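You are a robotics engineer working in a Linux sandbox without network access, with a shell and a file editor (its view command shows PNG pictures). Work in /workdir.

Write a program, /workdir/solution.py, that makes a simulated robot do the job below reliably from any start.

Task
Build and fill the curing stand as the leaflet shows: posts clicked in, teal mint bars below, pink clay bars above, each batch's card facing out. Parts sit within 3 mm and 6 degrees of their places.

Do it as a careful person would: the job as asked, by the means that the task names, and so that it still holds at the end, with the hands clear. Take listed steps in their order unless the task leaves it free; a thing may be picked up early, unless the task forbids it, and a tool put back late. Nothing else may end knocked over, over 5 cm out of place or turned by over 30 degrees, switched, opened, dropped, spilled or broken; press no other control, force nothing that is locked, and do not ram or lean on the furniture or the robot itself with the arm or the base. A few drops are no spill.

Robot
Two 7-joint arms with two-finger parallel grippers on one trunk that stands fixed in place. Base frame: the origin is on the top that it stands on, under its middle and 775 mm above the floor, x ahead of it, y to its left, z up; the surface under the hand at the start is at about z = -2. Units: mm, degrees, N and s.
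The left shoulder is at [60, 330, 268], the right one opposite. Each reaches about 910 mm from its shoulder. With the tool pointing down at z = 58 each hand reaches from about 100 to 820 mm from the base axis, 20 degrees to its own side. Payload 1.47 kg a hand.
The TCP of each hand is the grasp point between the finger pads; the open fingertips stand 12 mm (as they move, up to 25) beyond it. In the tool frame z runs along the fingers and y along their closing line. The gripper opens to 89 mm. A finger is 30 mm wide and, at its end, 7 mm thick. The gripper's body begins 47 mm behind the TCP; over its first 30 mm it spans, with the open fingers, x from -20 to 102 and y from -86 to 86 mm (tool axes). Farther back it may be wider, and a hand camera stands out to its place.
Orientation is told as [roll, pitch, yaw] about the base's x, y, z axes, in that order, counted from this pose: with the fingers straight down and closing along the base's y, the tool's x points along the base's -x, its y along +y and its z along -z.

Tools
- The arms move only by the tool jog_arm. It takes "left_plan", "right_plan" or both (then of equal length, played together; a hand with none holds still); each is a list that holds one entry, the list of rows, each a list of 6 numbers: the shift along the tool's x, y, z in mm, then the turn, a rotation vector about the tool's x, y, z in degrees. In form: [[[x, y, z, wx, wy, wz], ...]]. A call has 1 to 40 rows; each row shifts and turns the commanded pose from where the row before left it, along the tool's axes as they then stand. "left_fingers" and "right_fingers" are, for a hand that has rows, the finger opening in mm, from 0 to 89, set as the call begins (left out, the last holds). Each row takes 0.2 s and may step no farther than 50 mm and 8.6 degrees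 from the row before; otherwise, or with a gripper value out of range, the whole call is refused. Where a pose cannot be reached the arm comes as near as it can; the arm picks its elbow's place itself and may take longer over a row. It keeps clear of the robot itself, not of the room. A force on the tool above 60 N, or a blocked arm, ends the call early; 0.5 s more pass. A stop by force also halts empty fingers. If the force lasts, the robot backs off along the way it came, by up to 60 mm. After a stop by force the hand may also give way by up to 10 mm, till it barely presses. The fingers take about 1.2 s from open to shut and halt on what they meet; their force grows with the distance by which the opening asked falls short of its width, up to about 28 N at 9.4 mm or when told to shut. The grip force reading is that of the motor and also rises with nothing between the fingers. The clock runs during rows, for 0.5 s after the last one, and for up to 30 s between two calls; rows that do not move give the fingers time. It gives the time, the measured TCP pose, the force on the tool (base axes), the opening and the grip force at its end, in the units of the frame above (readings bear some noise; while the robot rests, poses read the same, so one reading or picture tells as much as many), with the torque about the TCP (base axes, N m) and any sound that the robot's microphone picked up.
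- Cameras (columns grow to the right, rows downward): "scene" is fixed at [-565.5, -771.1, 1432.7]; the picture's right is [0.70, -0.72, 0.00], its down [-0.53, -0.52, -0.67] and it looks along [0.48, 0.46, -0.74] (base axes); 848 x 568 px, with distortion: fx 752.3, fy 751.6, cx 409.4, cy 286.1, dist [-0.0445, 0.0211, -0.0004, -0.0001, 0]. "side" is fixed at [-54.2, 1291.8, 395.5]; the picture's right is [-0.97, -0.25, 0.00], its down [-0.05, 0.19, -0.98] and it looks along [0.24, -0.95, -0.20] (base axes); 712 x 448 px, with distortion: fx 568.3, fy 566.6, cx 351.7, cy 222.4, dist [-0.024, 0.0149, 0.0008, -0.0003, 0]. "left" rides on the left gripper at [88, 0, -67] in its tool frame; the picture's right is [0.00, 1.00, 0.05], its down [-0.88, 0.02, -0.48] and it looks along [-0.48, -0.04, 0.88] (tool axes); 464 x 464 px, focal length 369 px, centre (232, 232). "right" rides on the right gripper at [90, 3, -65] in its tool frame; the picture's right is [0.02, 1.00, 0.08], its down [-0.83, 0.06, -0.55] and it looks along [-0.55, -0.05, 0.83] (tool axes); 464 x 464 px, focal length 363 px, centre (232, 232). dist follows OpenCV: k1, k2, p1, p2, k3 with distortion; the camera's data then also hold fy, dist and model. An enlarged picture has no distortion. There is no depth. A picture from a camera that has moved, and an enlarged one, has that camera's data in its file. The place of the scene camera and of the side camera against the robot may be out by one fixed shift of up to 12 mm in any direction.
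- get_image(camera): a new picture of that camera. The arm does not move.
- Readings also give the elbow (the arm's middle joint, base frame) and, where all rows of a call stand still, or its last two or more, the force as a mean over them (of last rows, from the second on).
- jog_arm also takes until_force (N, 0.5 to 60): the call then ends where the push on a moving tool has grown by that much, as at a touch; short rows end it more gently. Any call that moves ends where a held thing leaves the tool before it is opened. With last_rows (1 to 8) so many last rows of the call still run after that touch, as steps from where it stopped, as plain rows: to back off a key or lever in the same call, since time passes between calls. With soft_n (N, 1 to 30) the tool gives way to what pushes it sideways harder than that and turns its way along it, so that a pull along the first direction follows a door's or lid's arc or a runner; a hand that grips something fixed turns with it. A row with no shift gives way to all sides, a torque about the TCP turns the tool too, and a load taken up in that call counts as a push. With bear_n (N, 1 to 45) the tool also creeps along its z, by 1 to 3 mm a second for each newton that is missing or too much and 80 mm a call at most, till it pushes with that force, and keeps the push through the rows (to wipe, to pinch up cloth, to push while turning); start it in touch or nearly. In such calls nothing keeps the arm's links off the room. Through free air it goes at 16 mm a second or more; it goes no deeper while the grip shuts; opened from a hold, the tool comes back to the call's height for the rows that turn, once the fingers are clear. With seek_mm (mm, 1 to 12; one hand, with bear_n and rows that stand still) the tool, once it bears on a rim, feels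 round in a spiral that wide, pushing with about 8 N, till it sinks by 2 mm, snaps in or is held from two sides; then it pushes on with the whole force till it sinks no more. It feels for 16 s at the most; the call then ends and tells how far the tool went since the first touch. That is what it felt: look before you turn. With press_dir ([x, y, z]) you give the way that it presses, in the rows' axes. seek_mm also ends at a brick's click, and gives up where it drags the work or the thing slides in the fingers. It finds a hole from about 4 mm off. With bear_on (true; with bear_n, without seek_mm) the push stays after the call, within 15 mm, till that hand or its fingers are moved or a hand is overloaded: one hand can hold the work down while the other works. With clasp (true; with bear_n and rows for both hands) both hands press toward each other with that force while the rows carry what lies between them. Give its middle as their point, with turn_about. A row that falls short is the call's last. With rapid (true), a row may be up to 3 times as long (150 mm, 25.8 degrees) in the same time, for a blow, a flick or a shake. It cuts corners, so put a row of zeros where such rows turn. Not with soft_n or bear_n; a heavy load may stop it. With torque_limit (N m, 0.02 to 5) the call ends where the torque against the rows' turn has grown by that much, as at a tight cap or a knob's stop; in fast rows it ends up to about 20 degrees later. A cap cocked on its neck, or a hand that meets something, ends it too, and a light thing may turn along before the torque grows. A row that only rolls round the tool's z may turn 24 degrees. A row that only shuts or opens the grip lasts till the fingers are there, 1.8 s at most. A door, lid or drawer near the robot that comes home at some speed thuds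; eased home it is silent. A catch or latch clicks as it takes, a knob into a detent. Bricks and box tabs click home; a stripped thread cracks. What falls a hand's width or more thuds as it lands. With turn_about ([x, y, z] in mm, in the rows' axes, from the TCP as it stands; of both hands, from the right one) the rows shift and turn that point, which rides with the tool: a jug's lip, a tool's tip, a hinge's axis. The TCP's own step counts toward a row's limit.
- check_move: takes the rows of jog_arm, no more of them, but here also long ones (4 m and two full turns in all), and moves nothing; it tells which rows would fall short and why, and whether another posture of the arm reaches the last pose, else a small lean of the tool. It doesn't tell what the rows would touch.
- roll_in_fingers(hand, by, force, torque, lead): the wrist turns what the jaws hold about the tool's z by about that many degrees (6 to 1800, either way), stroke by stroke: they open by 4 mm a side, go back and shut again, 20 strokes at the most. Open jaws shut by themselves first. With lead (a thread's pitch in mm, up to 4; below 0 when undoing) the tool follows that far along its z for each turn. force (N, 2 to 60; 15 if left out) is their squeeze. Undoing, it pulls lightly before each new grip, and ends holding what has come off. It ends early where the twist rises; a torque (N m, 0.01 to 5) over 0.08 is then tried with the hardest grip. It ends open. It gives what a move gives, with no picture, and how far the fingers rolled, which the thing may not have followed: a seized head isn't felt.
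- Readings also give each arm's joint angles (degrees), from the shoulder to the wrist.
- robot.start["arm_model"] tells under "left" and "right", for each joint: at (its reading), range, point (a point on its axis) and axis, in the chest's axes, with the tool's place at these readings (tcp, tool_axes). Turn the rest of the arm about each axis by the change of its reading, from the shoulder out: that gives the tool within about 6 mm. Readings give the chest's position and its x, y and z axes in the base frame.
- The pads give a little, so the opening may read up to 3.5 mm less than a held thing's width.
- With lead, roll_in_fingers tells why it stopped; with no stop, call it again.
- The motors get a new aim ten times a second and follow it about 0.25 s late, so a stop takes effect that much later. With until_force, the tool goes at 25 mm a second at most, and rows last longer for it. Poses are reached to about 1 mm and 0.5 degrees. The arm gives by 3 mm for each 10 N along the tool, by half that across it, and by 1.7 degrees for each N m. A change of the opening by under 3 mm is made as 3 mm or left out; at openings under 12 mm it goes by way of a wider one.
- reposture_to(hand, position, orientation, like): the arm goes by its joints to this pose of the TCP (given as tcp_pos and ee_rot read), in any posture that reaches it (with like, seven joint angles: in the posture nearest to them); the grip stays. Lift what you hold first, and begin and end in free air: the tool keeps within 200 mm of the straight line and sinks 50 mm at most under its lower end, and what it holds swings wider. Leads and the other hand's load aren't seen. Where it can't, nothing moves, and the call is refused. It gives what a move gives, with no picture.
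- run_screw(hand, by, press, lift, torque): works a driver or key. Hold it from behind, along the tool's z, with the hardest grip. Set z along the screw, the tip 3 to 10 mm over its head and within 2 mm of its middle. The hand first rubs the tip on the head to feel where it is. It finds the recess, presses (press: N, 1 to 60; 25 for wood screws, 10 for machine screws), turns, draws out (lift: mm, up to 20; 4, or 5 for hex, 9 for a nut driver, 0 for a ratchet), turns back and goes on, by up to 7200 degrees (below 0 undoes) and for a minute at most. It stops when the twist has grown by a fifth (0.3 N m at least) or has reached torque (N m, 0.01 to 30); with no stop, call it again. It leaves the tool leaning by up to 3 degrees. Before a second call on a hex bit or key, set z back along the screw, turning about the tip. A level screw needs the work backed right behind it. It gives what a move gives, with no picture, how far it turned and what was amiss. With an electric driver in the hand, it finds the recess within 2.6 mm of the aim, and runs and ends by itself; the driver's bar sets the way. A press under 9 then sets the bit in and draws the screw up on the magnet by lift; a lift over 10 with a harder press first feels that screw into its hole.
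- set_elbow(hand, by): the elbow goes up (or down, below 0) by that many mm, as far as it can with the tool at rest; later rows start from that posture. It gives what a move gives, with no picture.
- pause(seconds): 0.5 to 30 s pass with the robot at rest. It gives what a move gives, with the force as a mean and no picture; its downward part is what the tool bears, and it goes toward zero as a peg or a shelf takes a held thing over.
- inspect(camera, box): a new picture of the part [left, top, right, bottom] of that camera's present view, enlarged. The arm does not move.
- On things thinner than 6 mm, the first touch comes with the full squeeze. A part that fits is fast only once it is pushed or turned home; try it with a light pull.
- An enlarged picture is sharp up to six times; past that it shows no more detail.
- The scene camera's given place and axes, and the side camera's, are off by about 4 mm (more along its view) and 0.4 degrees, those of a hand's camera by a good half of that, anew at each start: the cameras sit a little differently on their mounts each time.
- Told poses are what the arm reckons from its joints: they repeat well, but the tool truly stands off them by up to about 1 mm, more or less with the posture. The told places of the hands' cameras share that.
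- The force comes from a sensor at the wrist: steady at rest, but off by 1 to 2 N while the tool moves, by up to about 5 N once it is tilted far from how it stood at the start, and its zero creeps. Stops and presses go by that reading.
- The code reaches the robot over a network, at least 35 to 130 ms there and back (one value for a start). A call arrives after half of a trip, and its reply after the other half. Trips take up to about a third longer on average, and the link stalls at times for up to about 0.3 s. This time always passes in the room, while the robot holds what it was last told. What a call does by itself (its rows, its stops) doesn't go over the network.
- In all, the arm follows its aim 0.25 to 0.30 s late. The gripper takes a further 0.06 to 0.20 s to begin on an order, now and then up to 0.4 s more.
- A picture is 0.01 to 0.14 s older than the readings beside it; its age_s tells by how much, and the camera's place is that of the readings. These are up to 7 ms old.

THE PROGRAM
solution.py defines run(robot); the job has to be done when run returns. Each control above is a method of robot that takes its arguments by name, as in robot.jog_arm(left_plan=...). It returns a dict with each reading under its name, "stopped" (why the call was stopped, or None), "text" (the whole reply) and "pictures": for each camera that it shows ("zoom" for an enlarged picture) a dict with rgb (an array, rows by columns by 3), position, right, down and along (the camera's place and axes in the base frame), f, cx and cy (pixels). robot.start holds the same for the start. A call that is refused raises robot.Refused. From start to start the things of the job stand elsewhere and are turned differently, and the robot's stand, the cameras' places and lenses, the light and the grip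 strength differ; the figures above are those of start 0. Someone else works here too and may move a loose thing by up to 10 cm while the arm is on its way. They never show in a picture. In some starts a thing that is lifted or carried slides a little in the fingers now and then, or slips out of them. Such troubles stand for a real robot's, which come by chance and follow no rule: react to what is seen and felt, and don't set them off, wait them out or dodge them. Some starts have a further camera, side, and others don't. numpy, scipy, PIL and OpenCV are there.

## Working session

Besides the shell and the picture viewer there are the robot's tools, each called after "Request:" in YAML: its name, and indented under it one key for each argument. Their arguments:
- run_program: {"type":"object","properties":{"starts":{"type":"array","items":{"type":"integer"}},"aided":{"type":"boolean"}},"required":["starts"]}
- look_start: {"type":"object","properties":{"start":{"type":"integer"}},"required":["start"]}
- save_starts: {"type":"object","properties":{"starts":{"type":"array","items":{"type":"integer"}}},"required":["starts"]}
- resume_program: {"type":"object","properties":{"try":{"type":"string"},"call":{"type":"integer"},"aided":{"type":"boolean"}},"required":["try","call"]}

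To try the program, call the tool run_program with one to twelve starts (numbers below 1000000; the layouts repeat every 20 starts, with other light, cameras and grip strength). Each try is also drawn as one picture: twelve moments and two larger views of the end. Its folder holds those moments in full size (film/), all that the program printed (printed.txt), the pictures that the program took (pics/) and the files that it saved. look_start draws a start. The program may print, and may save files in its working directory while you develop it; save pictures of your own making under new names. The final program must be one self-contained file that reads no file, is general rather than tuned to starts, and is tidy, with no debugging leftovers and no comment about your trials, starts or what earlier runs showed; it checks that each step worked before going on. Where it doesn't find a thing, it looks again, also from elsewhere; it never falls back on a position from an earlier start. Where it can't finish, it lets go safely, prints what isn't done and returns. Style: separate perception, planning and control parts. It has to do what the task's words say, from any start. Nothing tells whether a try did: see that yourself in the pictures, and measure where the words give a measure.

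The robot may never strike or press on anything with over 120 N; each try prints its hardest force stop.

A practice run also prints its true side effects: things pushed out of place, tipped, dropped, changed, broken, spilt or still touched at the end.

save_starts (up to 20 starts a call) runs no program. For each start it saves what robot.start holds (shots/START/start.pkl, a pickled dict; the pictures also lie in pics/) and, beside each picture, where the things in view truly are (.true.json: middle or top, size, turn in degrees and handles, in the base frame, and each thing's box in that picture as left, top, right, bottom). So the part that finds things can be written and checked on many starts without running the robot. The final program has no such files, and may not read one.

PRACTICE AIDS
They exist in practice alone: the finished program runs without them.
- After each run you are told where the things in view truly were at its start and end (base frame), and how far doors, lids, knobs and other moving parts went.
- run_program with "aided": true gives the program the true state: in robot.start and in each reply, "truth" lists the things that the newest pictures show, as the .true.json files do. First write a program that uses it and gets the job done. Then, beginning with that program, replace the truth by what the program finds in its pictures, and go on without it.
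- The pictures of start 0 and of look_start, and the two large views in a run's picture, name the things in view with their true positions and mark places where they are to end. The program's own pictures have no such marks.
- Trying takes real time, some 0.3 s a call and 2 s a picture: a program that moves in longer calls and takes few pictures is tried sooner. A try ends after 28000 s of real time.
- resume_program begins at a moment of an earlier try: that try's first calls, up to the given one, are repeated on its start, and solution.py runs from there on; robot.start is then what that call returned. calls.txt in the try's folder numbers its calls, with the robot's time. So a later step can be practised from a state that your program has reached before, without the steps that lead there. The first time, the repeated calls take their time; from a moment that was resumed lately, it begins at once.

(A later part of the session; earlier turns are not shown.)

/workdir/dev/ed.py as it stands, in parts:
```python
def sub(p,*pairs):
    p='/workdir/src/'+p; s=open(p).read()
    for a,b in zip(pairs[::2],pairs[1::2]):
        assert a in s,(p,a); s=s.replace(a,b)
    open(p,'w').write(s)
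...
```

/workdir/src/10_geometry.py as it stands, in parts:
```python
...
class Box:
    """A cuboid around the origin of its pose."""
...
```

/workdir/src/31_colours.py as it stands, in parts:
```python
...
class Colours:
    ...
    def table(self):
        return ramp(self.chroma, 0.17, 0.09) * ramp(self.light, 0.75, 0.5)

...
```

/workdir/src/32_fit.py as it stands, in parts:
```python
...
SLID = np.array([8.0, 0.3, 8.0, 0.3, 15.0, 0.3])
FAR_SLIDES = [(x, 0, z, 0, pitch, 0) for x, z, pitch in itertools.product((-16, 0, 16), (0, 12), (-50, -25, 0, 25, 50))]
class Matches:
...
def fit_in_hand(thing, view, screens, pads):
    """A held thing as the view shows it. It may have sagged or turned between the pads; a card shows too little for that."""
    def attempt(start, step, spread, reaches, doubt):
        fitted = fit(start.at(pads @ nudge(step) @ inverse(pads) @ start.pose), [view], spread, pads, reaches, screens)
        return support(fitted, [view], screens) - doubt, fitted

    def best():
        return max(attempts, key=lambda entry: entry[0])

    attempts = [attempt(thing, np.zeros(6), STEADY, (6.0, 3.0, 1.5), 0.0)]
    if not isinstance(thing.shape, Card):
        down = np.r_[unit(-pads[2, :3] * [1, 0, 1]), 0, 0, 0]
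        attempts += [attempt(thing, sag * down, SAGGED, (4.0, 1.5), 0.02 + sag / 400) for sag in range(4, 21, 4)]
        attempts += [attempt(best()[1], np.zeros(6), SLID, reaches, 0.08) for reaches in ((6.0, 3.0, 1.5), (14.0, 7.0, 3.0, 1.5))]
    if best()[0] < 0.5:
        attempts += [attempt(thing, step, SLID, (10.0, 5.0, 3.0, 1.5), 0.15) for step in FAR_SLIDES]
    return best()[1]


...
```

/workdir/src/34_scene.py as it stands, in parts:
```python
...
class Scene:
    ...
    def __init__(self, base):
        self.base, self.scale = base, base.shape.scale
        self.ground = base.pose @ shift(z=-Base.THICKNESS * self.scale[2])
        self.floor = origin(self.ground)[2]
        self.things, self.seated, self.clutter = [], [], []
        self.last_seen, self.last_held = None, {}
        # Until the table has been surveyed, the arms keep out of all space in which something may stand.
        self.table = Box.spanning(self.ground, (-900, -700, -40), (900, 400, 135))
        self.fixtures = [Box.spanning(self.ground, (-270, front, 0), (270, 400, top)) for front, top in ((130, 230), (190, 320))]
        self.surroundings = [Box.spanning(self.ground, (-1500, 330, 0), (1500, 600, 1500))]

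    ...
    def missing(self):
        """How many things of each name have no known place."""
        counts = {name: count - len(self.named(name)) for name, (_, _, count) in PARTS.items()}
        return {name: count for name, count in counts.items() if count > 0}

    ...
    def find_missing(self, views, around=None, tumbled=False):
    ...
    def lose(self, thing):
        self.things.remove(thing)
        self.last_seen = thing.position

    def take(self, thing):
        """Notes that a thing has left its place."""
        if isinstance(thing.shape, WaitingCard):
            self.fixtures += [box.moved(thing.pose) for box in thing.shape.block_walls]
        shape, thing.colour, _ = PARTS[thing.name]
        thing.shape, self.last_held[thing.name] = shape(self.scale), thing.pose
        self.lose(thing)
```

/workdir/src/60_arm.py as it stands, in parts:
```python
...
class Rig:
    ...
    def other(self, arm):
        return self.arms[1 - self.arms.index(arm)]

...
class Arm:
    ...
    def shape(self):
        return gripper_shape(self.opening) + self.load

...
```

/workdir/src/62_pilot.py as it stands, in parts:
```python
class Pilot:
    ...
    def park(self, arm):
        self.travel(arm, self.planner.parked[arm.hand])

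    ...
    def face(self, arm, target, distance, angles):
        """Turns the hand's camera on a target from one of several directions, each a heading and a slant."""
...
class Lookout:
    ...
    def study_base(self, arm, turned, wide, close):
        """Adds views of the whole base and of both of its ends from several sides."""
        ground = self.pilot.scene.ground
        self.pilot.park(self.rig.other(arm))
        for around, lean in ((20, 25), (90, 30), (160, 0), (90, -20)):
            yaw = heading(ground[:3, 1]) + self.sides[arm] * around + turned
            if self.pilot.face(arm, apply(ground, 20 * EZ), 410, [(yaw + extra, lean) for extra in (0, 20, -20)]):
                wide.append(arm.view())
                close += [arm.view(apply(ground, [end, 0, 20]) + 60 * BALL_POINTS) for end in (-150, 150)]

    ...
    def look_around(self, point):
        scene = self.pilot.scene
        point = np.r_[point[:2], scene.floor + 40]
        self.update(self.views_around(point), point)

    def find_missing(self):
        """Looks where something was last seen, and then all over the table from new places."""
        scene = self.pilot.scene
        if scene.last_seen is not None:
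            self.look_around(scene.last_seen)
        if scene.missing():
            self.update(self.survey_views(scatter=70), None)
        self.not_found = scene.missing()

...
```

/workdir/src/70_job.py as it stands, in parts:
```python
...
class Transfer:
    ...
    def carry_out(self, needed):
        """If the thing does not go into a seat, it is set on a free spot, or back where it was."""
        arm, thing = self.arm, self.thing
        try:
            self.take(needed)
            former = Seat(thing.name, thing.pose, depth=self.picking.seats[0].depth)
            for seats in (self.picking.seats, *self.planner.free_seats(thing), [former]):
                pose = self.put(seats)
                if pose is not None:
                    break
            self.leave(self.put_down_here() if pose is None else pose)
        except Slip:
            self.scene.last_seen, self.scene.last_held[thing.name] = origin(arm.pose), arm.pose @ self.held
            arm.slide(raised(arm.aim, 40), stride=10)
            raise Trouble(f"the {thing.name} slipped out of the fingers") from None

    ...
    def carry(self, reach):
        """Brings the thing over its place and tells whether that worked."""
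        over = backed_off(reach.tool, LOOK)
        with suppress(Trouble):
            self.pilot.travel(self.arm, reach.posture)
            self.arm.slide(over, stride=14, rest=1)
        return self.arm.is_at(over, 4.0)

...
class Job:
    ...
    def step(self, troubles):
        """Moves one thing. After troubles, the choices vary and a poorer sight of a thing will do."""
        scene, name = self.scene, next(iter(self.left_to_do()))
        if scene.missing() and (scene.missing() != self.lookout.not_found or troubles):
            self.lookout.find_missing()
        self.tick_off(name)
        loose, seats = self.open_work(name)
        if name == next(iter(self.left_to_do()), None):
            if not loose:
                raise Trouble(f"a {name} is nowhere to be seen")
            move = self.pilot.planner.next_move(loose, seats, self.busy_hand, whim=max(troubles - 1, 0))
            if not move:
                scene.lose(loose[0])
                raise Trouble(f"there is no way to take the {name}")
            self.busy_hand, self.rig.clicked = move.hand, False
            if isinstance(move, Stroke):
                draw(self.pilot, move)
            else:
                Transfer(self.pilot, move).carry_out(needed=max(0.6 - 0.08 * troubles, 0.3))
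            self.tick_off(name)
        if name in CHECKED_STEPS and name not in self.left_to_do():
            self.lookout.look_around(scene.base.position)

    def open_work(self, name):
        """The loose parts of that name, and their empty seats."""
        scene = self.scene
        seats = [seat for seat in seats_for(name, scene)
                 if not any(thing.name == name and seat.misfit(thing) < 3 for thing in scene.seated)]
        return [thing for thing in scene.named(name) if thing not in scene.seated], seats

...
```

```bash
cd /workdir && cat dev/tail_log.py dev/lib.py dev/ed.py dev/t_stroke.py dev/x_drag.py dev/x_drop.py dev/x_nobars.py
```

```text
import pickle, time, traceback, types, zlib, base64, sys as _sys
np.set_printoptions(precision=1, suppress=True, linewidth=200)
_run = run
_S = {'n': 0, 'truth': [], 'calls': 0, 'log': [], 't': 0}
_m = types.ModuleType('sol'); _m.__dict__.update(globals()); _sys.modules['sol'] = _m
for _c in list(globals().values()):
    if isinstance(_c, type) and _c.__module__ == __name__: _c.__module__ = 'sol'
View.__getstate__ = lambda v: {k: x for k, x in v.__dict__.items() if k not in ('clear', 'smooth', 'colours')}
RESUME = None
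def _overlay(v, things, screens=()):
    im = v.rgb.copy()
    for t in things:
        m = Matches(v, t, 1.5, screens)
        for q, a in zip(m.pixels, m.agreement()): cv2.circle(im, tuple((q*8).round().astype(int)), 8, (255,255,0) if a > .5 else (255,0,255), -1, cv2.LINE_AA, 3)
    return im
def upgrade(S,V=None):
    if not hasattr(S,'surroundings'):
        S.last_held={}; lo,hi=S.extent; S.table=Box.spanning(S.ground,(lo[0]+2.7,lo[1],-40),(hi[0]-2.7,hi[1],0)); (left,_),(right,back)=S.extent
        S.surroundings=[S.wall]+[Box.spanning(S.ground,(e+np.sign(e)*g,-900,-100),(3*e,back,t)) for e in (left,right) for g,t in ((42,-22),(270,160))]
        for n,b in zip(('mint card','clay card'),[b for b in S.clutter if b.size[0]>3*b.size[1] and b.size[2]<20]):
            S.last_held[n]=b.pose
            S.clutter.remove(b); S.fixtures+=[w.moved(b.pose@shift(z=-3*S.scale[2])) for w in WaitingCard(S.scale).block_walls]
        for n in S.missing():
            if 'card' in n: S.last_held.setdefault(n,S.base.pose)
    S.surroundings=[Box(b.pose,b.size-[14,0,.5]) if abs(b.size[2]-78)<.1 else b for b in S.surroundings]
    return S

def run(robot):
    g = globals(); t0 = time.time()
    state = pickle.loads(zlib.decompress(base64.b64decode(RESUME))) if RESUME else None
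    if state:
        for k, v in state['start'].items(): robot.start.setdefault(k, v)
        _S['calls'] = state['call']
    for n in ('get_image', 'inspect', 'jog_arm', 'reposture_to', 'pause', 'check_move', 'set_elbow'):
        def w(f, n=n):
            def h(**k):
                try: r = f(**k)
                except robot.Refused as e:
                    _S['log'].append((_S['calls'], n, k, str(e)))
                    print('   REFUSED', n, _S['calls'], str(e)[:200]); raise
                _S['calls'] += 1
                _S['log'].append((_S['calls'], n, k, {a: b for a, b in r.items() if a != 'pictures'}))
                if 'truth' in r and n in ('get_image', 'inspect'): _S['truth'] = r['truth']
                if 'time' in r: _S['t'] = r['time']
                hd = [l for l in r['text'].split('\n') if l.startswith('heard')]
                if hd or (r.get('stopped') and 'as much as was asked' not in r['stopped']): print('   !!', n, _S['calls'], '' if 'as much as' in str(r.get('stopped')) else r.get('stopped'), hd)
                if 'seek_mm' in k: print('   seek', [l for l in r['text'].split('\n') if not l.startswith(('left', 'right', 'time', 'chest'))])
                return r
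            return h
        setattr(robot, n, w(getattr(robot, n)))
    bf = g['best_fit']; fih = g['fit_in_hand']
    def fit_in_hand(thing, view, screens, pads):
        f = fih(thing, view, screens, pads)
        return report(support(f, [view], screens), f, thing, [view], screens, None, pads)[1]
    g['fit_in_hand'] = fit_in_hand
    def best_fit(thing, views, screens, *a):
        return report(*bf(thing, views, screens, *a), thing, views, screens, *a)
    def report(r, f, thing, views, screens, *a):
        who = _sys._getframe(2).f_code.co_name
        if who in ('confirm', 'check_hold'):
            who2 = _sys._getframe(3).f_code.co_name; e = ''
            tt = [x for x in _S['truth'] if thing.name.replace(' bar', ' soap') in x['name'] and 'centre' in x]
            if tt and len(views) == 1 and thing.name != 'post':
                c = apply(f.pose, np.array({'upper shelf': [0,-8,10.5], 'post': [0,0,-40.5]}.get(f.name, [0,0,21*('card' in f.name)]))*f.shape.scale)
                x = min(tt, key=lambda x: np.linalg.norm(c-x['centre'])); e = 'err %s tilt %s' % (c-x['centre'], x['tilt'])
            _S['n'] += 1
            print('   fit%d' % _S['n'], who2, thing.name, len(views), '%.2f' % r, step_between(thing.pose, f.pose), e)
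            if len(views) == 1 and who2 != 'update':
                cv2.imwrite('f%03d.jpg' % _S['n'], _overlay(views[0], [f], screens)[:, :, ::-1])
                pickle.dump((views, thing, screens, a), open('f%03d.pkl' % _S['n'], 'wb'))
        return r, f
    g['best_fit'] = best_fit
    sty = g['staying']
    def staying(thing, views, screens):
        r = sty(thing, views, screens); f = _sys._getframe(1)
        if f.f_code.co_name == 'is_between_fingers': print('   close', thing.name, '%.2f' % r, 'needed %.2f' % f.f_locals['needed'], 'LOW' * int(r <= f.f_locals['needed']))
        return r
    g['staying'] = staying
    prs = g['press']
    def press(arm, force, done):
        n = len(_S['log']); prs(arm, force, done)
        F = np.array([r[arm.hand + '_force'] for _, _, _, r in _S['log'][n:]])
        print('   press', len(F), 'Fz %.0f side %.0f' % (F[:, 2].max(), np.linalg.norm(F[:, :2], axis=1).max()), done())
    g['press'] = press
    ft = g['fit']
    def fit(thing, views, spread, *a, **k):
        f = ft(thing, views, spread, *a, **k)
        if spread is ARM_ERROR: print('   rack', step_between(thing.pose, f.pose), '%.2f' % support(f, views, a[-1]))
        return f
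    g['fit'] = fit
    def wrapm(cls, n, before=None, after=None):
        f = getattr(cls, n)
        def h(self, *a, **k):
            if before: before(self, *a, **k)
            r = f(self, *a, **k)
            if after: after(self, r, *a, **k)
            return r
        setattr(cls, n, h)
    wrapm(Transfer, 'take', lambda s, *a, **k: print('TAKE', s.thing.name, s.arm.hand, s.thing.position.round(), 'w%.0f slant %.0f cost %.1f' % (s.width, slant(s.picking.reach.tool), s.picking.cost), 'call', _S['calls'], 't', _S['t'], 'real %.0f' % (time.time()-t0)))
    drw = g['draw']
    def draw(pilot, st):
        t = st.thing; print('DRAW', t.name, st.hand, t.middle, '>', t.at(st.goal).middle, 'turn %.0f slant %.0f' % (wrap(heading(st.goal[:3,0])-heading(t.pose[:3,0])), slant(st.reach.tool)), 'call', _S['calls'], 't', _S['t']); drw(pilot, st)
    g['draw'] = draw
    def snap(job, *a, **k):
        pickle.dump(dict(scene=job.scene, busy=job.busy_hand, call=_S['calls'], mounts=[a.mount.correction for a in job.rig.arms], joints=[a.joints for a in job.rig.arms],
                         start={k: v for k, v in robot.start.items() if k in ('arm_model', 'chest position')}), open('state%04d.pkl' % _S['calls'], 'wb'))
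    wrapm(Job, 'step', snap)
    def sl(s, r, pose, *a, **k):
        if 'until_force' in k and r['stopped']: print('   touch', _sys._getframe(2).f_code.co_name, 'rest', (origin(s.pose)-origin(pose)), 'F', s.force, 'w', s.opening)
        elif not s.is_at(pose, 2.5) and 'bear_n' not in k and _sys._getframe(2).f_code.co_name != 'press': print('   OFF', _sys._getframe(2).f_code.co_name, _S['calls'], step_between(pose, s.pose), s.joints, s.force)
    wrapm(Arm, 'slide', None, sl)
    def rt(s, r, start, goal, shape, *a):
        if r is None or len(r) > 3:
            _S['n'] += 1; print('   ROUTE r%03d' % _S['n'], r and len(r), start, goal); pickle.dump((s, start, goal, shape), open('r%03d.pkl' % _S['n'], 'wb'))
    wrapm(Space, 'route', None, rt)
    wrapm(Trouble, '__init__', lambda s, *a: print('   TROUBLE', _S['calls'], *a))
    for k, f in list(SEATING.items()):
        def h(arm, thing, held, tool, depth, *a, f=f):
            r = f(arm, thing, held, tool, depth, *a); print('   seat', r, step_between(tool, arm.pose), 'F', arm.force); return r
        SEATING[k] = h
    def fb(s, views, around=None, tumbled=False):
        if not tumbled and _S.get('sv'):
            _S['n'] += 1; print('  saved s%03d' % _S['n']); pickle.dump((s, views, around), open('s%03d.pkl' % _S['n'], 'wb'))
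        elif not tumbled: pickle.dump((s, views, around), open('survey.pkl', 'wb'))
        _S['sv'] = 1
    wrapm(Scene, 'find_missing', fb, lambda s, r, views, around=None, tumbled=False: print('  searched', len(views), around, tumbled, 'missing', s.missing()))
    wrapm(Lookout, 'get_to_know', None, lambda s, sc: print('SCENE', sc.scale.round(3).tolist(), sc.base.position, [step_between(np.eye(4), a.mount.correction) for a in s.rig.arms], len(sc.clutter), 'real %.0f' % (time.time()-t0)))
    if state:
        def known(s):
            for arm, c in zip(s.rig.arms, state['mounts']): arm.mount.correction = c
            _S['sv'] = 1; s.pilot.adopt(upgrade(state['scene'])); return state['scene']
        Lookout.get_to_know = known
    try: g.get('experiment', _run)(robot)
    except Exception: traceback.print_exc(file=_sys.stdout)
    if _S['truth']:
        tt = {}
        for _, n, _, r in _S['log'][-40:]:
            for x in (r.get('truth') or [] if not isinstance(r, str) else []): tt[x['name']] = x
        for x in robot.get_image(camera='scene').get('truth') or []: tt[x['name']] = x
        print('TILTS', [(k, x['tilt']) for k, x in tt.items()])
    pickle.dump(_S['log'], open('log.pkl', 'wb'))
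    print('END t', _S['t'], 'real %.0f' % (time.time()-t0), 'cpu %.0f' % time.process_time())
    print(' ' * 3000)
import glob,pickle,sys,os,time
_skip=os.environ.get('SKIP','')
for _f in sorted(glob.glob('/workdir/src/*.py')):
    exec(compile(open(_f).read(),_f,'exec'))
np.set_printoptions(precision=2,suppress=True,linewidth=170)
def load_data(path):
    D=pickle.load(open(path,'rb')); mounts={}; V=[]
    for tag,hand,d in D['views']:
        v=View.__new__(View); v.__dict__.update(d); v.mount=mounts.setdefault(hand,Mount(d['mount'])) if hand else Mount(); v.tag=tag; v.hand=hand; V.append(v)
    D['views']=V; D['mounts']=mounts; D['start']=int(path.split('start')[1].split('/')[0]); return D
def data_paths():
    d={}
    for p in sorted(glob.glob('/workdir/runs/*/data.pkl')): d[int(p.split('start')[1].split('/')[0])]=p
    return dict(sorted(d.items()))
def sheet(ims,cols,name='v/a.png',sc=1.0):
    h,w=ims[0].shape[:2]; ims=[cv2.resize(i if i.ndim==3 else np.dstack([i]*3),(int(w*sc),int(h*sc)),interpolation=cv2.INTER_AREA if sc<1 else cv2.INTER_CUBIC) for i in ims]
    while len(ims)%cols: ims.append(ims[0]*0)
    cv2.imwrite('/workdir/'+name,np.vstack([np.hstack(ims[i:i+cols]) for i in range(0,len(ims),cols)])[:,:,::-1])
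def load_cal(s):
    D=load_data(data_paths()[s]); pose,scale,corr=pickle.load(open('/workdir/dev/cal.pkl','rb'))[s]
    for h in corr: D['mounts'][h].correction=corr[h]
    D['base']=Thing('base',Base(scale),'wood',pose); return D
def overlay(v,things,sc=1.0,boxes=()):
    im=cv2.resize(v.rgb,None,fx=sc,fy=sc,interpolation=cv2.INTER_CUBIC)
    for t in things:
        m=Matches(v,t,1.5)
        for q,a in zip((m.pixels+.5)*sc-.5,m.agreement()): cv2.circle(im,tuple((q*8).round().astype(int)),8,(255,255,0) if a>.5 else (255,0,255),-1,cv2.LINE_AA,3)
    for b in boxes:
        c=(v.project(b.corners())+.5)*sc-.5
        if abs(c).max()>5000: continue
        for i in range(8):
            for k in (1,2,4):
                if not i&k: cv2.line(im,tuple((c[i]*8).astype(int)),tuple((c[i|k]*8).astype(int)),(0,160,255),1,cv2.LINE_AA,3)
    return im
import types as _types
_m=_types.ModuleType('sol'); _m.__dict__.update(globals()); sys.modules['sol']=_m
def load(p): return pickle.load(open(p if p.startswith('/') else glob.glob('/workdir/runs/'+p)[0],'rb'))
_st=pickle.load(open('/workdir/shots/0/start.pkl','rb')); CHAINS={h:Chain(_st['arm_model'][h],np.array(_st['chest position'])) for h in HANDS}
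def upgrade(S,V=None):
    if not hasattr(S,'surroundings'):
        S.last_held={}; lo,hi=S.extent; S.table=Box.spanning(S.ground,(lo[0]+2.7,lo[1],-40),(hi[0]-2.7,hi[1],0)); (left,_),(right,back)=S.extent
        S.surroundings=[S.wall]+[Box.spanning(S.ground,(e+np.sign(e)*g,-900,-100),(3*e,back,t)) for e in (left,right) for g,t in ((42,-22),(270,160))]
        for n,b in zip(('mint card','clay card'),[b for b in S.clutter if b.size[0]>3*b.size[1] and b.size[2]<20]):
            S.last_held[n]=b.pose
            S.clutter.remove(b); S.fixtures+=[w.moved(b.pose@shift(z=-3*S.scale[2])) for w in WaitingCard(S.scale).block_walls]
        for n in S.missing():
            if 'card' in n: S.last_held.setdefault(n,S.base.pose)
    S.surroundings=[Box(b.pose,b.size-[14,0,.5]) if abs(b.size[2]-78)<.1 else b for b in S.surroundings]
    return S
def sub(p,*pairs):
    p='/workdir/src/'+p; s=open(p).read()
    for a,b in zip(pairs[::2],pairs[1::2]):
        assert a in s,(p,a); s=s.replace(a,b)
    open(p,'w').write(s)
def between(p,a,b,new):
    p='/workdir/src/'+p; s=open(p).read(); i=s.index(a); j=s.index(b,i) if b else len(s); open(p,'w').write(s[:i]+new+s[j:])
exec(open('/workdir/dev/lib.py').read())
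np.set_printoptions(precision=0)
def sim(S,t,seats):
    P=Planner(S,CHAINS,{h:[] for h in HANDS}); o=''
    for i in range(9):
        t0=time.time(); m=P.next_move([t],seats,'left',0); dt=time.time()-t0
        if not m: o+=' NONE %.0fs'%dt; break
        if isinstance(m,Stroke):
            o+=' | %s %s %d sl%d %.0fs'%(m.hand[0],(t.at(m.goal).middle-t.middle)[:2],wrap(heading(m.goal[:3,0])-heading(t.pose[:3,0])),slant(m.reach.tool),dt); t.pose=m.goal
        else:
            q=P.placing(m.hand,m.thing,inverse(m.reach.tool)@m.thing.lifted,m.width,m.seats); m.thing.pose=q.goal
            o+=' | take %s %s sl%d>%d %.1f %.0fs'%(m.thing.name,m.hand[0],slant(m.reach.tool),slant(q.reach.tool),m.cost,dt)
            if q.seat.rack: break
    return o
if __name__=='__main__':
  S,V,a=load('024_start20/s073.pkl'); upgrade(S); S.find_missing(V,a); S.find_missing(V,a,True)
  t=min(S.things,key=lambda t:np.linalg.norm(t.position-[502,-28,7])); print(sim(S,t,seats_for('post',S)))
  for f in sorted(glob.glob('/workdir/runs/025_*/d0*.pkl')):
    S,V,p,tt=load(f); upgrade(S)
    for k,x in tt.items():
        if 'card' in k:
            S.find_fallen_card(Thing(k,Card(S.scale),'streak'),V,p)
            print(f[18:-4],x['tilt'],S.named(k) and sim(S,S.named(k)[0],seats_for('mint card',S)),flush=True)
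def experiment(robot):
    job = Job(robot); job.scene = scene = job.lookout.get_to_know(); pilot = job.pilot; arm = job.rig.arm('left')
    def where():
        r = robot.get_image(camera='scene'); x = [x for x in r['truth'] + robot.get_image(camera='left')['truth'] if x['name'] == 'mint card'][0]
        return np.array(x['centre']), x['yaw']
    p = np.array([411., 534, 1]); way = 1
    for tag, stride, force, deep, opening in (('b4', 8, 4, 0, 28), ('b10', 8, 10, 0, 28), ('p2', 8, 0, 2, 28), ('b4 slow', 2.5, 4, 0, 28), ('b4 fast', 25, 4, 0, 28), ('b2', 8, 2, 0, 28), ('p1', 8, 0, 1, 28), ('cage', 8, 2, 0, 62)):
        tool = tool_pose(p + (1 + fingertip_depth(opening)) * EZ, 180)
        posture, c = pilot.planner.space('left', scene.obstacles()).posture([raised(tool, HOVER), tool])
        pilot.touch(arm, Reach(tool, posture, 0), opening)
        way = 1 if p[1] < 600 else -1
        if force: arm.jog([arm.STILL] * 3 + arm.rows_through([shift(y=50 * way) @ arm.aim], stride, 3), bear_n=force)
        else:
            arm.slide(raised(arm.aim, -deep)); print('F', arm.force); arm.slide(shift(y=50 * way) @ arm.aim, stride=stride)
        F = arm.force; arm.back_off(HOVER, 14)
        q, yaw = where(); print('X', tag, (q - p) * way, yaw, F); p = q
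def experiment(robot):
    job = Job(robot); job.scene = scene = job.lookout.get_to_know(); pilot = job.pilot
    rng = np.random.default_rng(int(abs(scene.base.position[0]) * 100))
    def snap():
        pickle.dump(dict(scene=job.scene, busy=job.busy_hand, call=_S['calls'], mounts=[a.mount.correction for a in job.rig.arms], joints=[a.joints for a in job.rig.arms],
                         start={k: v for k, v in robot.start.items() if k in ('arm_model', 'chest position')}), open('state%04d.pkl' % _S['calls'], 'wb'))
    for name in ('mint card', 'clay card', 'post', 'post'):
        loose = [t for t in scene.named(name) if t.pose[2, 2] > 0.9]
        pk = pilot.planner.next_move(loose[-1:], seats_for(name.replace('clay', 'mint'), scene), 'right', 0)
        if not pk or pk.thing.name != name: print('X no pick', name); continue
        T = Transfer(pilot, pk); arm = T.arm; bo = arm.back_off
        h = rng.uniform(20, 95); side = rng.random() < 0.4
        def drop(distance, gently):
            bo(95 if side else h, gently=15)
            if side: arm.slide(shift(*rng.uniform(-50, 50, 2), 40) @ arm.aim)
            arm.load = []; arm.slide(raised(arm.aim, 20), opening=T.width + 8, stride=5)
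        arm.back_off = drop
        try: T.take(0.5)
        except (Trouble, Slip): pass
        del arm.back_off
        p = origin(arm.pose); arm.slide(raised(arm.aim, 60))
        views = job.lookout.views_around(np.r_[p[:2], scene.floor + 40])
        tt = {}
        for _, n, _, r in _S['log'][-12:]:
            for x in (r.get('truth') or [] if not isinstance(r, str) else []):
                if name.split()[-1] in x['name'] and np.linalg.norm(np.array(x['centre'][:2]) - p[:2]) < 200: tt[x['name']] = x
        pickle.dump((scene, views, p, tt), open('d%04d.pkl' % _S['calls'], 'wb'))
        print('X drop', name, _S['calls'], 'h %.0f' % h, side, p.round(), [(k, x['centre'], x['yaw'], x['tilt']) for k, x in tt.items()])
        snap()
STEPS = ("mint card", "post", "upper shelf", "clay card")
```

```bash
cd /workdir && cp -r src src_bak4 && python3 - <<'E'
exec(open('/workdir/dev/ed.py').read())
sub('32_fit.py', '''    if best()[0] < 0.5:
        attempts += [attempt(thing, step, SLID, (10.0, 5.0, 3.0, 1.5), 0.15) for step in FAR_SLIDES]
''', '''        if best()[0] < 0.5:
            attempts += [attempt(thing, step, SLID, (10.0, 5.0, 3.0, 1.5), 0.15) for step in FAR_SLIDES]
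''')
sub('34_scene.py', 'self.last_seen, self.last_held = None, {}', 'self.last_seen, self.last_held = {}, {}',
 'self.last_seen = thing.position', 'self.last_seen[thing.name] = thing.position',
 '''shape(self.scale), thing.pose
        self.lose(thing)''', '''shape(self.scale), thing.pose
        self.things.remove(thing)''')
sub('62_pilot.py', '''    def find_missing(self):
        """Looks where something was last seen, and then all over the table from new places."""
        scene = self.pilot.scene
        if scene.last_seen is not None:
            self.look_around(scene.last_seen)
        if scene.missing():
''', '''    def find_missing(self, needed):
        """Looks for what is newly missing or needed now: where it was last seen, and then all over the table."""
        scene = self.pilot.scene

        def sought():
            return [name for name, count in scene.missing().items() if name == needed or count > self.not_found.get(name, 0)]

        for name in sought():
            if name in scene.last_seen and name in sought():
                self.look_around(scene.last_seen[name])
        if sought():
''', '''                self.pilot.park(self.rig.other(arm))
                if self.pilot.face(arm, point, 430''', '''                with suppress(Trouble):
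                    self.pilot.park(self.rig.other(arm))
                if self.pilot.face(arm, point, 430''')
sub('70_job.py', '''        if scene.missing() and (scene.missing() != self.lookout.not_found or troubles):
            self.lookout.find_missing()
''', '''        self.lookout.find_missing(None if self.open_work(name)[0] else name)
''', 'self.scene.last_seen, self.scene.last_held[thing.name] =', 'self.scene.last_seen[thing.name], self.scene.last_held[thing.name] =')
s=open('dev/tail_log.py').read(); s=s.replace("    S.surroundings=[Box(b.pose,b.size-[14,0,.5])","    if not isinstance(S.last_seen,dict): S.last_seen={n:S.last_seen for n in S.missing() if S.last_seen is not None}\n    S.surroundings=[Box(b.pose,b.size-[14,0,.5])"); open('dev/tail_log.py','w').write(s)
s=open('dev/lib.py').read(); s=s.replace("    S.surroundings=[Box(b.pose,b.size-[14,0,.5])","    if not isinstance(S.last_seen,dict): S.last_seen={n:S.last_seen for n in S.missing() if S.last_seen is not None}\n    S.surroundings=[Box(b.pose,b.size-[14,0,.5])"); open('dev/lib.py','w').write(s)
E
cat src/10_geometry.py src/20_robot_model.py src/50_space.py
```

```text
# ======================================================================================
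# Geometry
# ======================================================================================

HANDS = ("left", "right")
EX, EY, EZ = np.eye(3)
TOOL_DOWN = np.diag([-1.0, 1.0, -1.0, 1.0])
CORNER_SIGNS = np.array(list(itertools.product((-1.0, 1.0), repeat=3)))


def unit(vectors):
    vectors = np.asarray(vectors, float)
    return vectors / np.maximum(np.linalg.norm(vectors, axis=-1, keepdims=True), 1e-9)


def wrap(angle, period=360.0):
    return (angle + period / 2) % period - period / 2


def heading(vector):
    return float(np.degrees(np.arctan2(vector[1], vector[0])))


def shift(x=0.0, y=0.0, z=0.0):
    pose = np.eye(4)
    pose[:3, 3] = x, y, z
    return pose


def turn(x=0.0, y=0.0, z=0.0):
    """The pose that turns by a rotation vector."""
    pose = np.eye(4)
    pose[:3, :3] = cv2.Rodrigues(np.radians(np.array([x, y, z], float)))[0]
    return pose


def turn_about(point, x=0.0, y=0.0, z=0.0):
    return shift(*point) @ turn(x, y, z) @ shift(*-point)


def nudge(step):
    """The pose for three shifts and a rotation vector."""
    return shift(*step[:3]) @ turn(*step[3:6])


def inverse(pose):
    result = np.eye(4)
    result[:3, :3] = pose[:3, :3].T
    result[:3, 3] = -pose[:3, :3].T @ pose[:3, 3]
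    return result


def step_between(start, end):
    """The six numbers for which start @ nudge(step) is end."""
    relative = inverse(start) @ end
    return np.r_[relative[:3, 3], Rotation.from_matrix(relative[:3, :3]).as_rotvec(degrees=True)]


def blend(start, end, share):
    return start @ nudge(share * step_between(start, end))


def apply(pose, points):
    return np.asarray(points, float) @ pose[:3, :3].T + pose[:3, 3]


def origin(pose):
    return pose[:3, 3]


def level_pose(position, yaw):
    return shift(*position) @ turn(z=yaw)


def levelled(pose):
    return level_pose(origin(pose), heading(pose[:3, 0]))


def tool_pose(position, yaw, pitch=0.0):
    """Fingers down; a positive pitch brings the hand's camera to look more steeply down."""
    return level_pose(position, yaw) @ turn(y=pitch) @ TOOL_DOWN


def raised(pose, height):
    return shift(z=height) @ pose


def angle_between(a, b):
    return float(np.degrees(np.arccos(np.clip(unit(a) @ unit(b), -1.0, 1.0))))


@dataclass(eq=False)
class Box:
    """A cuboid around the origin of its pose."""
    pose: np.ndarray
    size: np.ndarray

    @classmethod
    def spanning(cls, frame, low, high):
        low, high = np.array(low, float), np.array(high, float)
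        return cls(frame @ shift(*(low + high) / 2), abs(high - low))

    def corners(self):
        return apply(self.pose, CORNER_SIGNS * self.size / 2)

    def distance(self, points):
        """Signed distance of points from the surface."""
        beyond = abs((points - origin(self.pose)) @ self.pose[:3, :3]) - self.size / 2
        return np.linalg.norm(np.maximum(beyond, 0), axis=-1) + np.minimum(beyond.max(-1), 0)

    def surface(self, spacing):
        """Points that cover the faces."""
        axes = [np.linspace(-1, 1, max(2, int(np.ceil(side / spacing)) + 1)) for side in self.size]
        grid = np.stack(np.meshgrid(*axes, indexing="ij"), -1).reshape(-1, 3)
        return apply(self.pose, grid[abs(grid).max(1) == 1] * self.size / 2)

    def grown(self, margin):
        return Box(self.pose, self.size + 2 * margin)

    def moved(self, pose):
        return Box(pose @ self.pose, self.size)


def stack_boxes(boxes):
    return (np.array([box.pose for box in boxes]).reshape(-1, 4, 4),
            np.array([box.size / 2 for box in boxes]).reshape(-1, 3))


# ======================================================================================
# Models of the robot and the parts
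# ======================================================================================

FULL_OPENING = 89.0
PAD_WIDTH = 30.0

# Balls that cover an arm: link, centre in the link's frame, radius.
ARM_BALLS = np.array([
    (0, 0, 0, -235, 48), (0, 0, 0, -190, 47), (0, 0, 0, -145, 47), (0, 0, 0, -100, 48),
    (0, 0, 18, -55, 50), (0, 0, -18, -55, 50), (0, 0, 40, 0, 50), (0, 0, -40, 0, 50),
    (1, 0, 22, 60, 48), (1, 0, -22, 60, 48), (1, 0, 0, 120, 52), (1, 0, 0, 170, 48),
    (2, 0, 0, 220, 50), (2, 30, 0, 265, 58), (3, 0, 40, 0, 48), (3, 0, -40, 0, 48),
    (3, -45, 25, 55, 48), (3, -45, -25, 55, 48), (3, -77, 0, 115, 50), (3, -77, 0, 180, 45),
    (4, 0, 0, -105, 45), (4, 0, 0, -50, 50), (5, 0, 33, 0, 44), (5, 0, -33, 0, 44),
    (5, -40, 0, 5, 52), (5, -76, 0, 15, 44), (5, -76, 0, 70, 42)], float)
COLUMN_BALLS, WRIST_BALLS = slice(0, 12), slice(22, None)
HAND_BALLS = np.array([(0, 0, -120, 56), (0, 0, -70, 58), (0, 55, -50, 36), (0, -55, -50, 36),
                       (0, 32, 0, 34), (0, -32, 0, 34), (90, 0, -78, 30), (58, 0, -105, 20)], float)
MAST_BALLS = np.array([(-22, 0, 25, 58), (-22, 0, 75, 58), (-95, 0, 110, 45), (-150, 0, 110, 40)]
                      + [(-25 - 0.2 * (z - 100), 0, z, 32) for z in range(130, 900, 45)]
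                      + [(-130, y, 900, 90) for y in (-50, 50)], float)


def fingertip_depth(opening):
    """How far the fingertips stand beyond the TCP; they swing on links."""
    return np.sqrt(55.0 ** 2 - (opening / 2 - 9.3) ** 2) - 30.0


def finger_boxes(opening):
    """Pads, their backs and the knuckles in the tool frame."""
    tip, inner, boxes = fingertip_depth(opening), opening / 2, []
    for side in (1, -1):
        for half_width, start, end, top, bottom in ((15, 0, 6.5, -39, 0), (9, 5, 12.5, -39, -6),
                                                    (15.5, 1.5, 17, -62, -38)):
            boxes.append(Box.spanning(np.eye(4), (-half_width, side * (inner + start), tip + top),
                                      (half_width, side * (inner + end), tip + bottom)))
    return boxes


def hand_boxes(opening):
    """Links, body and camera of a gripper in the tool frame."""
    tip, inner = fingertip_depth(opening), opening / 2
    spans = [((-26, -54, -95), (34, 54, -42)), ((-38, -52, -150), (38, 52, -95)),
             ((-57, -22, -119), (-30, 22, -80)), ((68, -22, -100), (112, 22, -52)),
             ((35, -10, -128), (80, 10, -88))]
    spans += [((-8, side * (inner + 12), -86), (8, side * (50 + 0.8 * inner), tip - 50)) for side in (1, -1)]
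    return [Box.spanning(np.eye(4), low, high) for low, high in spans]


# ======================================================================================
# Planning: free space, postures and routes
# ======================================================================================

FAR = 60.0
CHANCE = np.random.default_rng(0)


def separation(poses_a, halves_a, poses_b, halves_b):
    """For pairs of cuboids, the widest gap along any axis that can part them."""
    axes_a, axes_b = poses_a[:, :3, :3].transpose(0, 2, 1), poses_b[:, :3, :3].transpose(0, 2, 1)
    crossed = np.cross(axes_a[:, :, None], axes_b[:, None]).reshape(-1, 9, 3)
    axes = unit(np.concatenate([axes_a, axes_b, crossed + 1e-6], 1))
    between = abs(axes @ (poses_a - poses_b)[:, :3, 3:])
    spans = abs(axes @ poses_a[:, :3, :3]) @ halves_a[..., None] + abs(axes @ poses_b[:, :3, :3]) @ halves_b[..., None]
    return (between - spans)[..., 0].max(1)


class Obstacles:
    """Cuboids that the hands and their loads must keep off."""

    def __init__(self, boxes):
        self.boxes = boxes
        self.poses, self.halves = stack_boxes(boxes)
        self.axes = self.poses[:, :3, :3].transpose(2, 1, 0).astype(np.float32, order="C")
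        self.middles = np.einsum("jik,ki->jk", self.axes, self.poses[:, :3, 3]).astype(np.float32)

    def distances(self, points):
        """From points of any shape to each cuboid."""
        flat = points.reshape(-1, 3).astype(np.float32)
        squares = sum(np.maximum(abs(flat @ axes - middles) - halves, 0) ** 2
                      for axes, middles, halves in zip(self.axes, self.middles, self.halves.T.astype(np.float32)))
        return np.sqrt(squares).reshape(*points.shape[:-1], len(self.boxes))

    def gaps(self, tools, shape):
        """For each tool pose, the least gap of the cuboids that ride on the tool."""
        local, halves = stack_boxes(shape)
        placed = np.reshape(tools, (-1, 1, 4, 4)) @ local
        close = self.distances(placed[..., :3, 3]) < np.linalg.norm(halves, axis=1)[:, None] + FAR / 2
        pose, part, other = np.nonzero(close)
        gaps = np.full(len(placed), FAR / 2)
        if len(pose):
            np.minimum.at(gaps, pose, separation(placed[pose, part], halves[part], self.poses[other], self.halves[other]))
        return gaps


class Space:
    """Where one arm can be, among the obstacles and the rest of the robot, and without the postures to shun."""
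    MOST_FOLDED = 174.0
    TRAVEL_GAP = 22.0

    def __init__(self, chain, obstacles, other_arm, load=(), shunned=()):
        self.chain, self.obstacles = chain, obstacles
        self.hand = Obstacles(gripper_shape(45.0) + [box.grown(-4) for box in load])
        self.others = np.r_[other_arm + [0, 0, 0, 5], MAST_BALLS]
        self.shunned = np.reshape(shunned, (-1, 7))

    def room(self, joints):
        """For each posture, how much room the arm has beyond what it needs."""
        joints = np.atleast_2d(joints)
        centres, radii, tools = self.chain.balls(joints), ARM_BALLS[:, 4], self.chain.tool(joints)
        column, girth = centres[:, COLUMN_BALLS], radii[COLUMN_BALLS]
        robot = np.concatenate([column, np.tile(self.others[:, :3], (len(joints), 1, 1))], 1)
        in_tool = (robot - tools[:, None, :3, 3]) @ tools[:, :3, :3]
        hand = self.hand.distances(in_tool).min(2) - np.r_[girth, self.others[:, 3]]
        wrist = np.linalg.norm(centres[:, WRIST_BALLS, None] - column[:, None], axis=3) - girth - radii[WRIST_BALLS, None]
        links = np.linalg.norm(centres[:, 8:, None] - self.others[:, :3], axis=3) - self.others[:, 3] - radii[8:, None]
        room = self.obstacles.distances(centres[:, 11:]).min(2) - radii[11:]
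        # The robot keeps its own distance between links, so the first 20 mm of that room are doubtful.
        apart = np.interp(np.minimum(wrist.min((1, 2)), links.min((1, 2))) - 26, [-200, 0, 20, 200], [-200, 0, 4, 184])
        return np.min([hand.min(1) - 24, apart, room.min(1) - 15,
                       4 * (self.MOST_FOLDED - joints[:, 3]), 4 * (joints[:, 3] - 28)], axis=0)

    def strain(self, joints):
        """How awkward each posture is; infinite where the arm has no room."""
        room, slack = self.room(joints), self.chain.slack(joints)
        cost = (abs(joints[:, 2]) / 40 + np.maximum(0, 18 - slack).sum(1) / 6 + np.maximum(0, 20 - abs(joints[:, 5])) / 8
                + np.interp(room, [0, 4, 30], [8, 2.2, 0]) + 5 * (abs(joints[:, None] - self.shunned).max(2) < 15).sum(1))
        return np.where((room > 0) & (slack.min(1) > 2), cost, np.inf)

    def posture(self, poses, near=None):
        """The best posture for the first pose from which straight moves reach the others, and its cost."""
        starts = joints = self.chain.postures(poses[0])
        if not len(starts):
            return None, np.inf
        cost = self.strain(starts)
        for pose in poses[1:]:
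            joints, reached = self.chain.solve(pose, joints, rounds=8)
            cost = np.maximum(cost, np.where(reached, self.strain(joints), np.inf))
        if near is not None:
            cost = cost + abs(starts - near).max(1) / 200
        best = np.argmin(cost)
        return (starts[best], cost[best]) if np.isfinite(cost[best]) else (None, np.inf)

    def passable(self, start, end, shape):
        """Whether all joints can turn evenly from one posture to the other. Only near tight ends may the way be tight."""
        joints = even_turn(start, end)
        tools = self.chain.tool(joints)
        path = tools[:, :3, 3]
        gaps = self.obstacles.gaps(tools, shape)
        needed = np.minimum(*(gaps[i] - 3 + 0.1 * np.linalg.norm(path - path[i], axis=1) for i in (0, -1)))
        if (gaps < np.minimum(needed, self.TRAVEL_GAP)).any():
            return False
        room = self.room(joints)
        return room.min() >= min(0, *room[[0, -1]]) - 4

    def roomy(self, joints, shape):
        """Those of the postures at which the arm may stop on its way."""
        return joints[np.isfinite(self.strain(joints)) & (self.obstacles.gaps(self.chain.tool(joints), shape) > 12)]

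    def waypoints(self, start, goal):
        """Postures above both ends, and drawn-in postures between them."""
        found = []
        for joints in (start, goal):
            pose = self.chain.tool(joints)[0]
            away = [raised(pose, height) for height in (45, 100, 170, 260)] + [raised(pose @ shift(z=-110), 40)]
            for target in away:
                solved, reached = self.chain.solve(target, joints)
                found += list(solved[reached])
        swings = [joints[0] + joints[2] for joints in (start, (start + goal) / 2, goal)]
        for swing, roll in zip(swings, np.linspace(start[6], goal[6], 3)):
            found += [[swing, lift, 0, fold, 0, 180 - lift - fold, roll] for lift, fold in ((-25, 135), (-45, 120))]
        return np.array(found)

    def route(self, start, goal, shape, visited=()):
        """The postures to pass on a free way, or None. Visited postures and more and more chance ones are taken in."""
        if self.passable(start, goal, shape):
            return [goal]
        nodes, verdicts = np.r_[[start, goal], self.roomy(self.waypoints(start, goal), shape)], {(0, 1): False}
        for known in (visited, (), (), (), ()):
            way = self.quickest(nodes, shape, verdicts)
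            if way:
                return list(nodes[way[1:]])
            near = nodes[np.r_[[0, 1] * 6, CHANCE.integers(len(nodes), size=12)]]
            near = near + CHANCE.normal(size=near.shape) * [20, 20, 15, 20, 25, 25, 50]
            nodes = np.r_[nodes, np.reshape(known, (-1, 7)), self.roomy(near, shape)]
        return None

    def quickest(self, nodes, shape, verdicts):
        """The quickest free way from the first node to the second, or None. The verdicts keep which legs are free."""
        tolls = np.minimum(self.strain(nodes), 30) / 10
        times = 1 + abs(nodes[:, None] - nodes).max(2) / 50 + tolls + tolls[:, None]
        while len(verdicts) < 600:
            for leg in [leg for leg, free in verdicts.items() if not free]:
                times[leg] = times[leg[::-1]] = np.inf
            lengths, onward = csgraph.dijkstra(times, indices=1, return_predecessors=True)
            if not np.isfinite(lengths[0]):
                break
            way = [0]
            while way[-1] != 1:
                way.append(onward[way[-1]])
            legs = [leg for leg in (tuple(sorted(pair)) for pair in zip(way, way[1:])) if leg not in verdicts]
            if not legs:
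                return way
            leg = min(legs)
            verdicts[leg] = self.passable(*nodes[list(leg)], shape)
        return None


def even_turn(start, end):
    """The postures that an arm passes when all its joints turn evenly."""
    return np.linspace(start, end, 3 + int(max(abs(end - start)[:6].max() / 2.5, abs(end - start)[6] / 8)))


def gripper_shape(opening):
    return finger_boxes(opening) + hand_boxes(opening)
```

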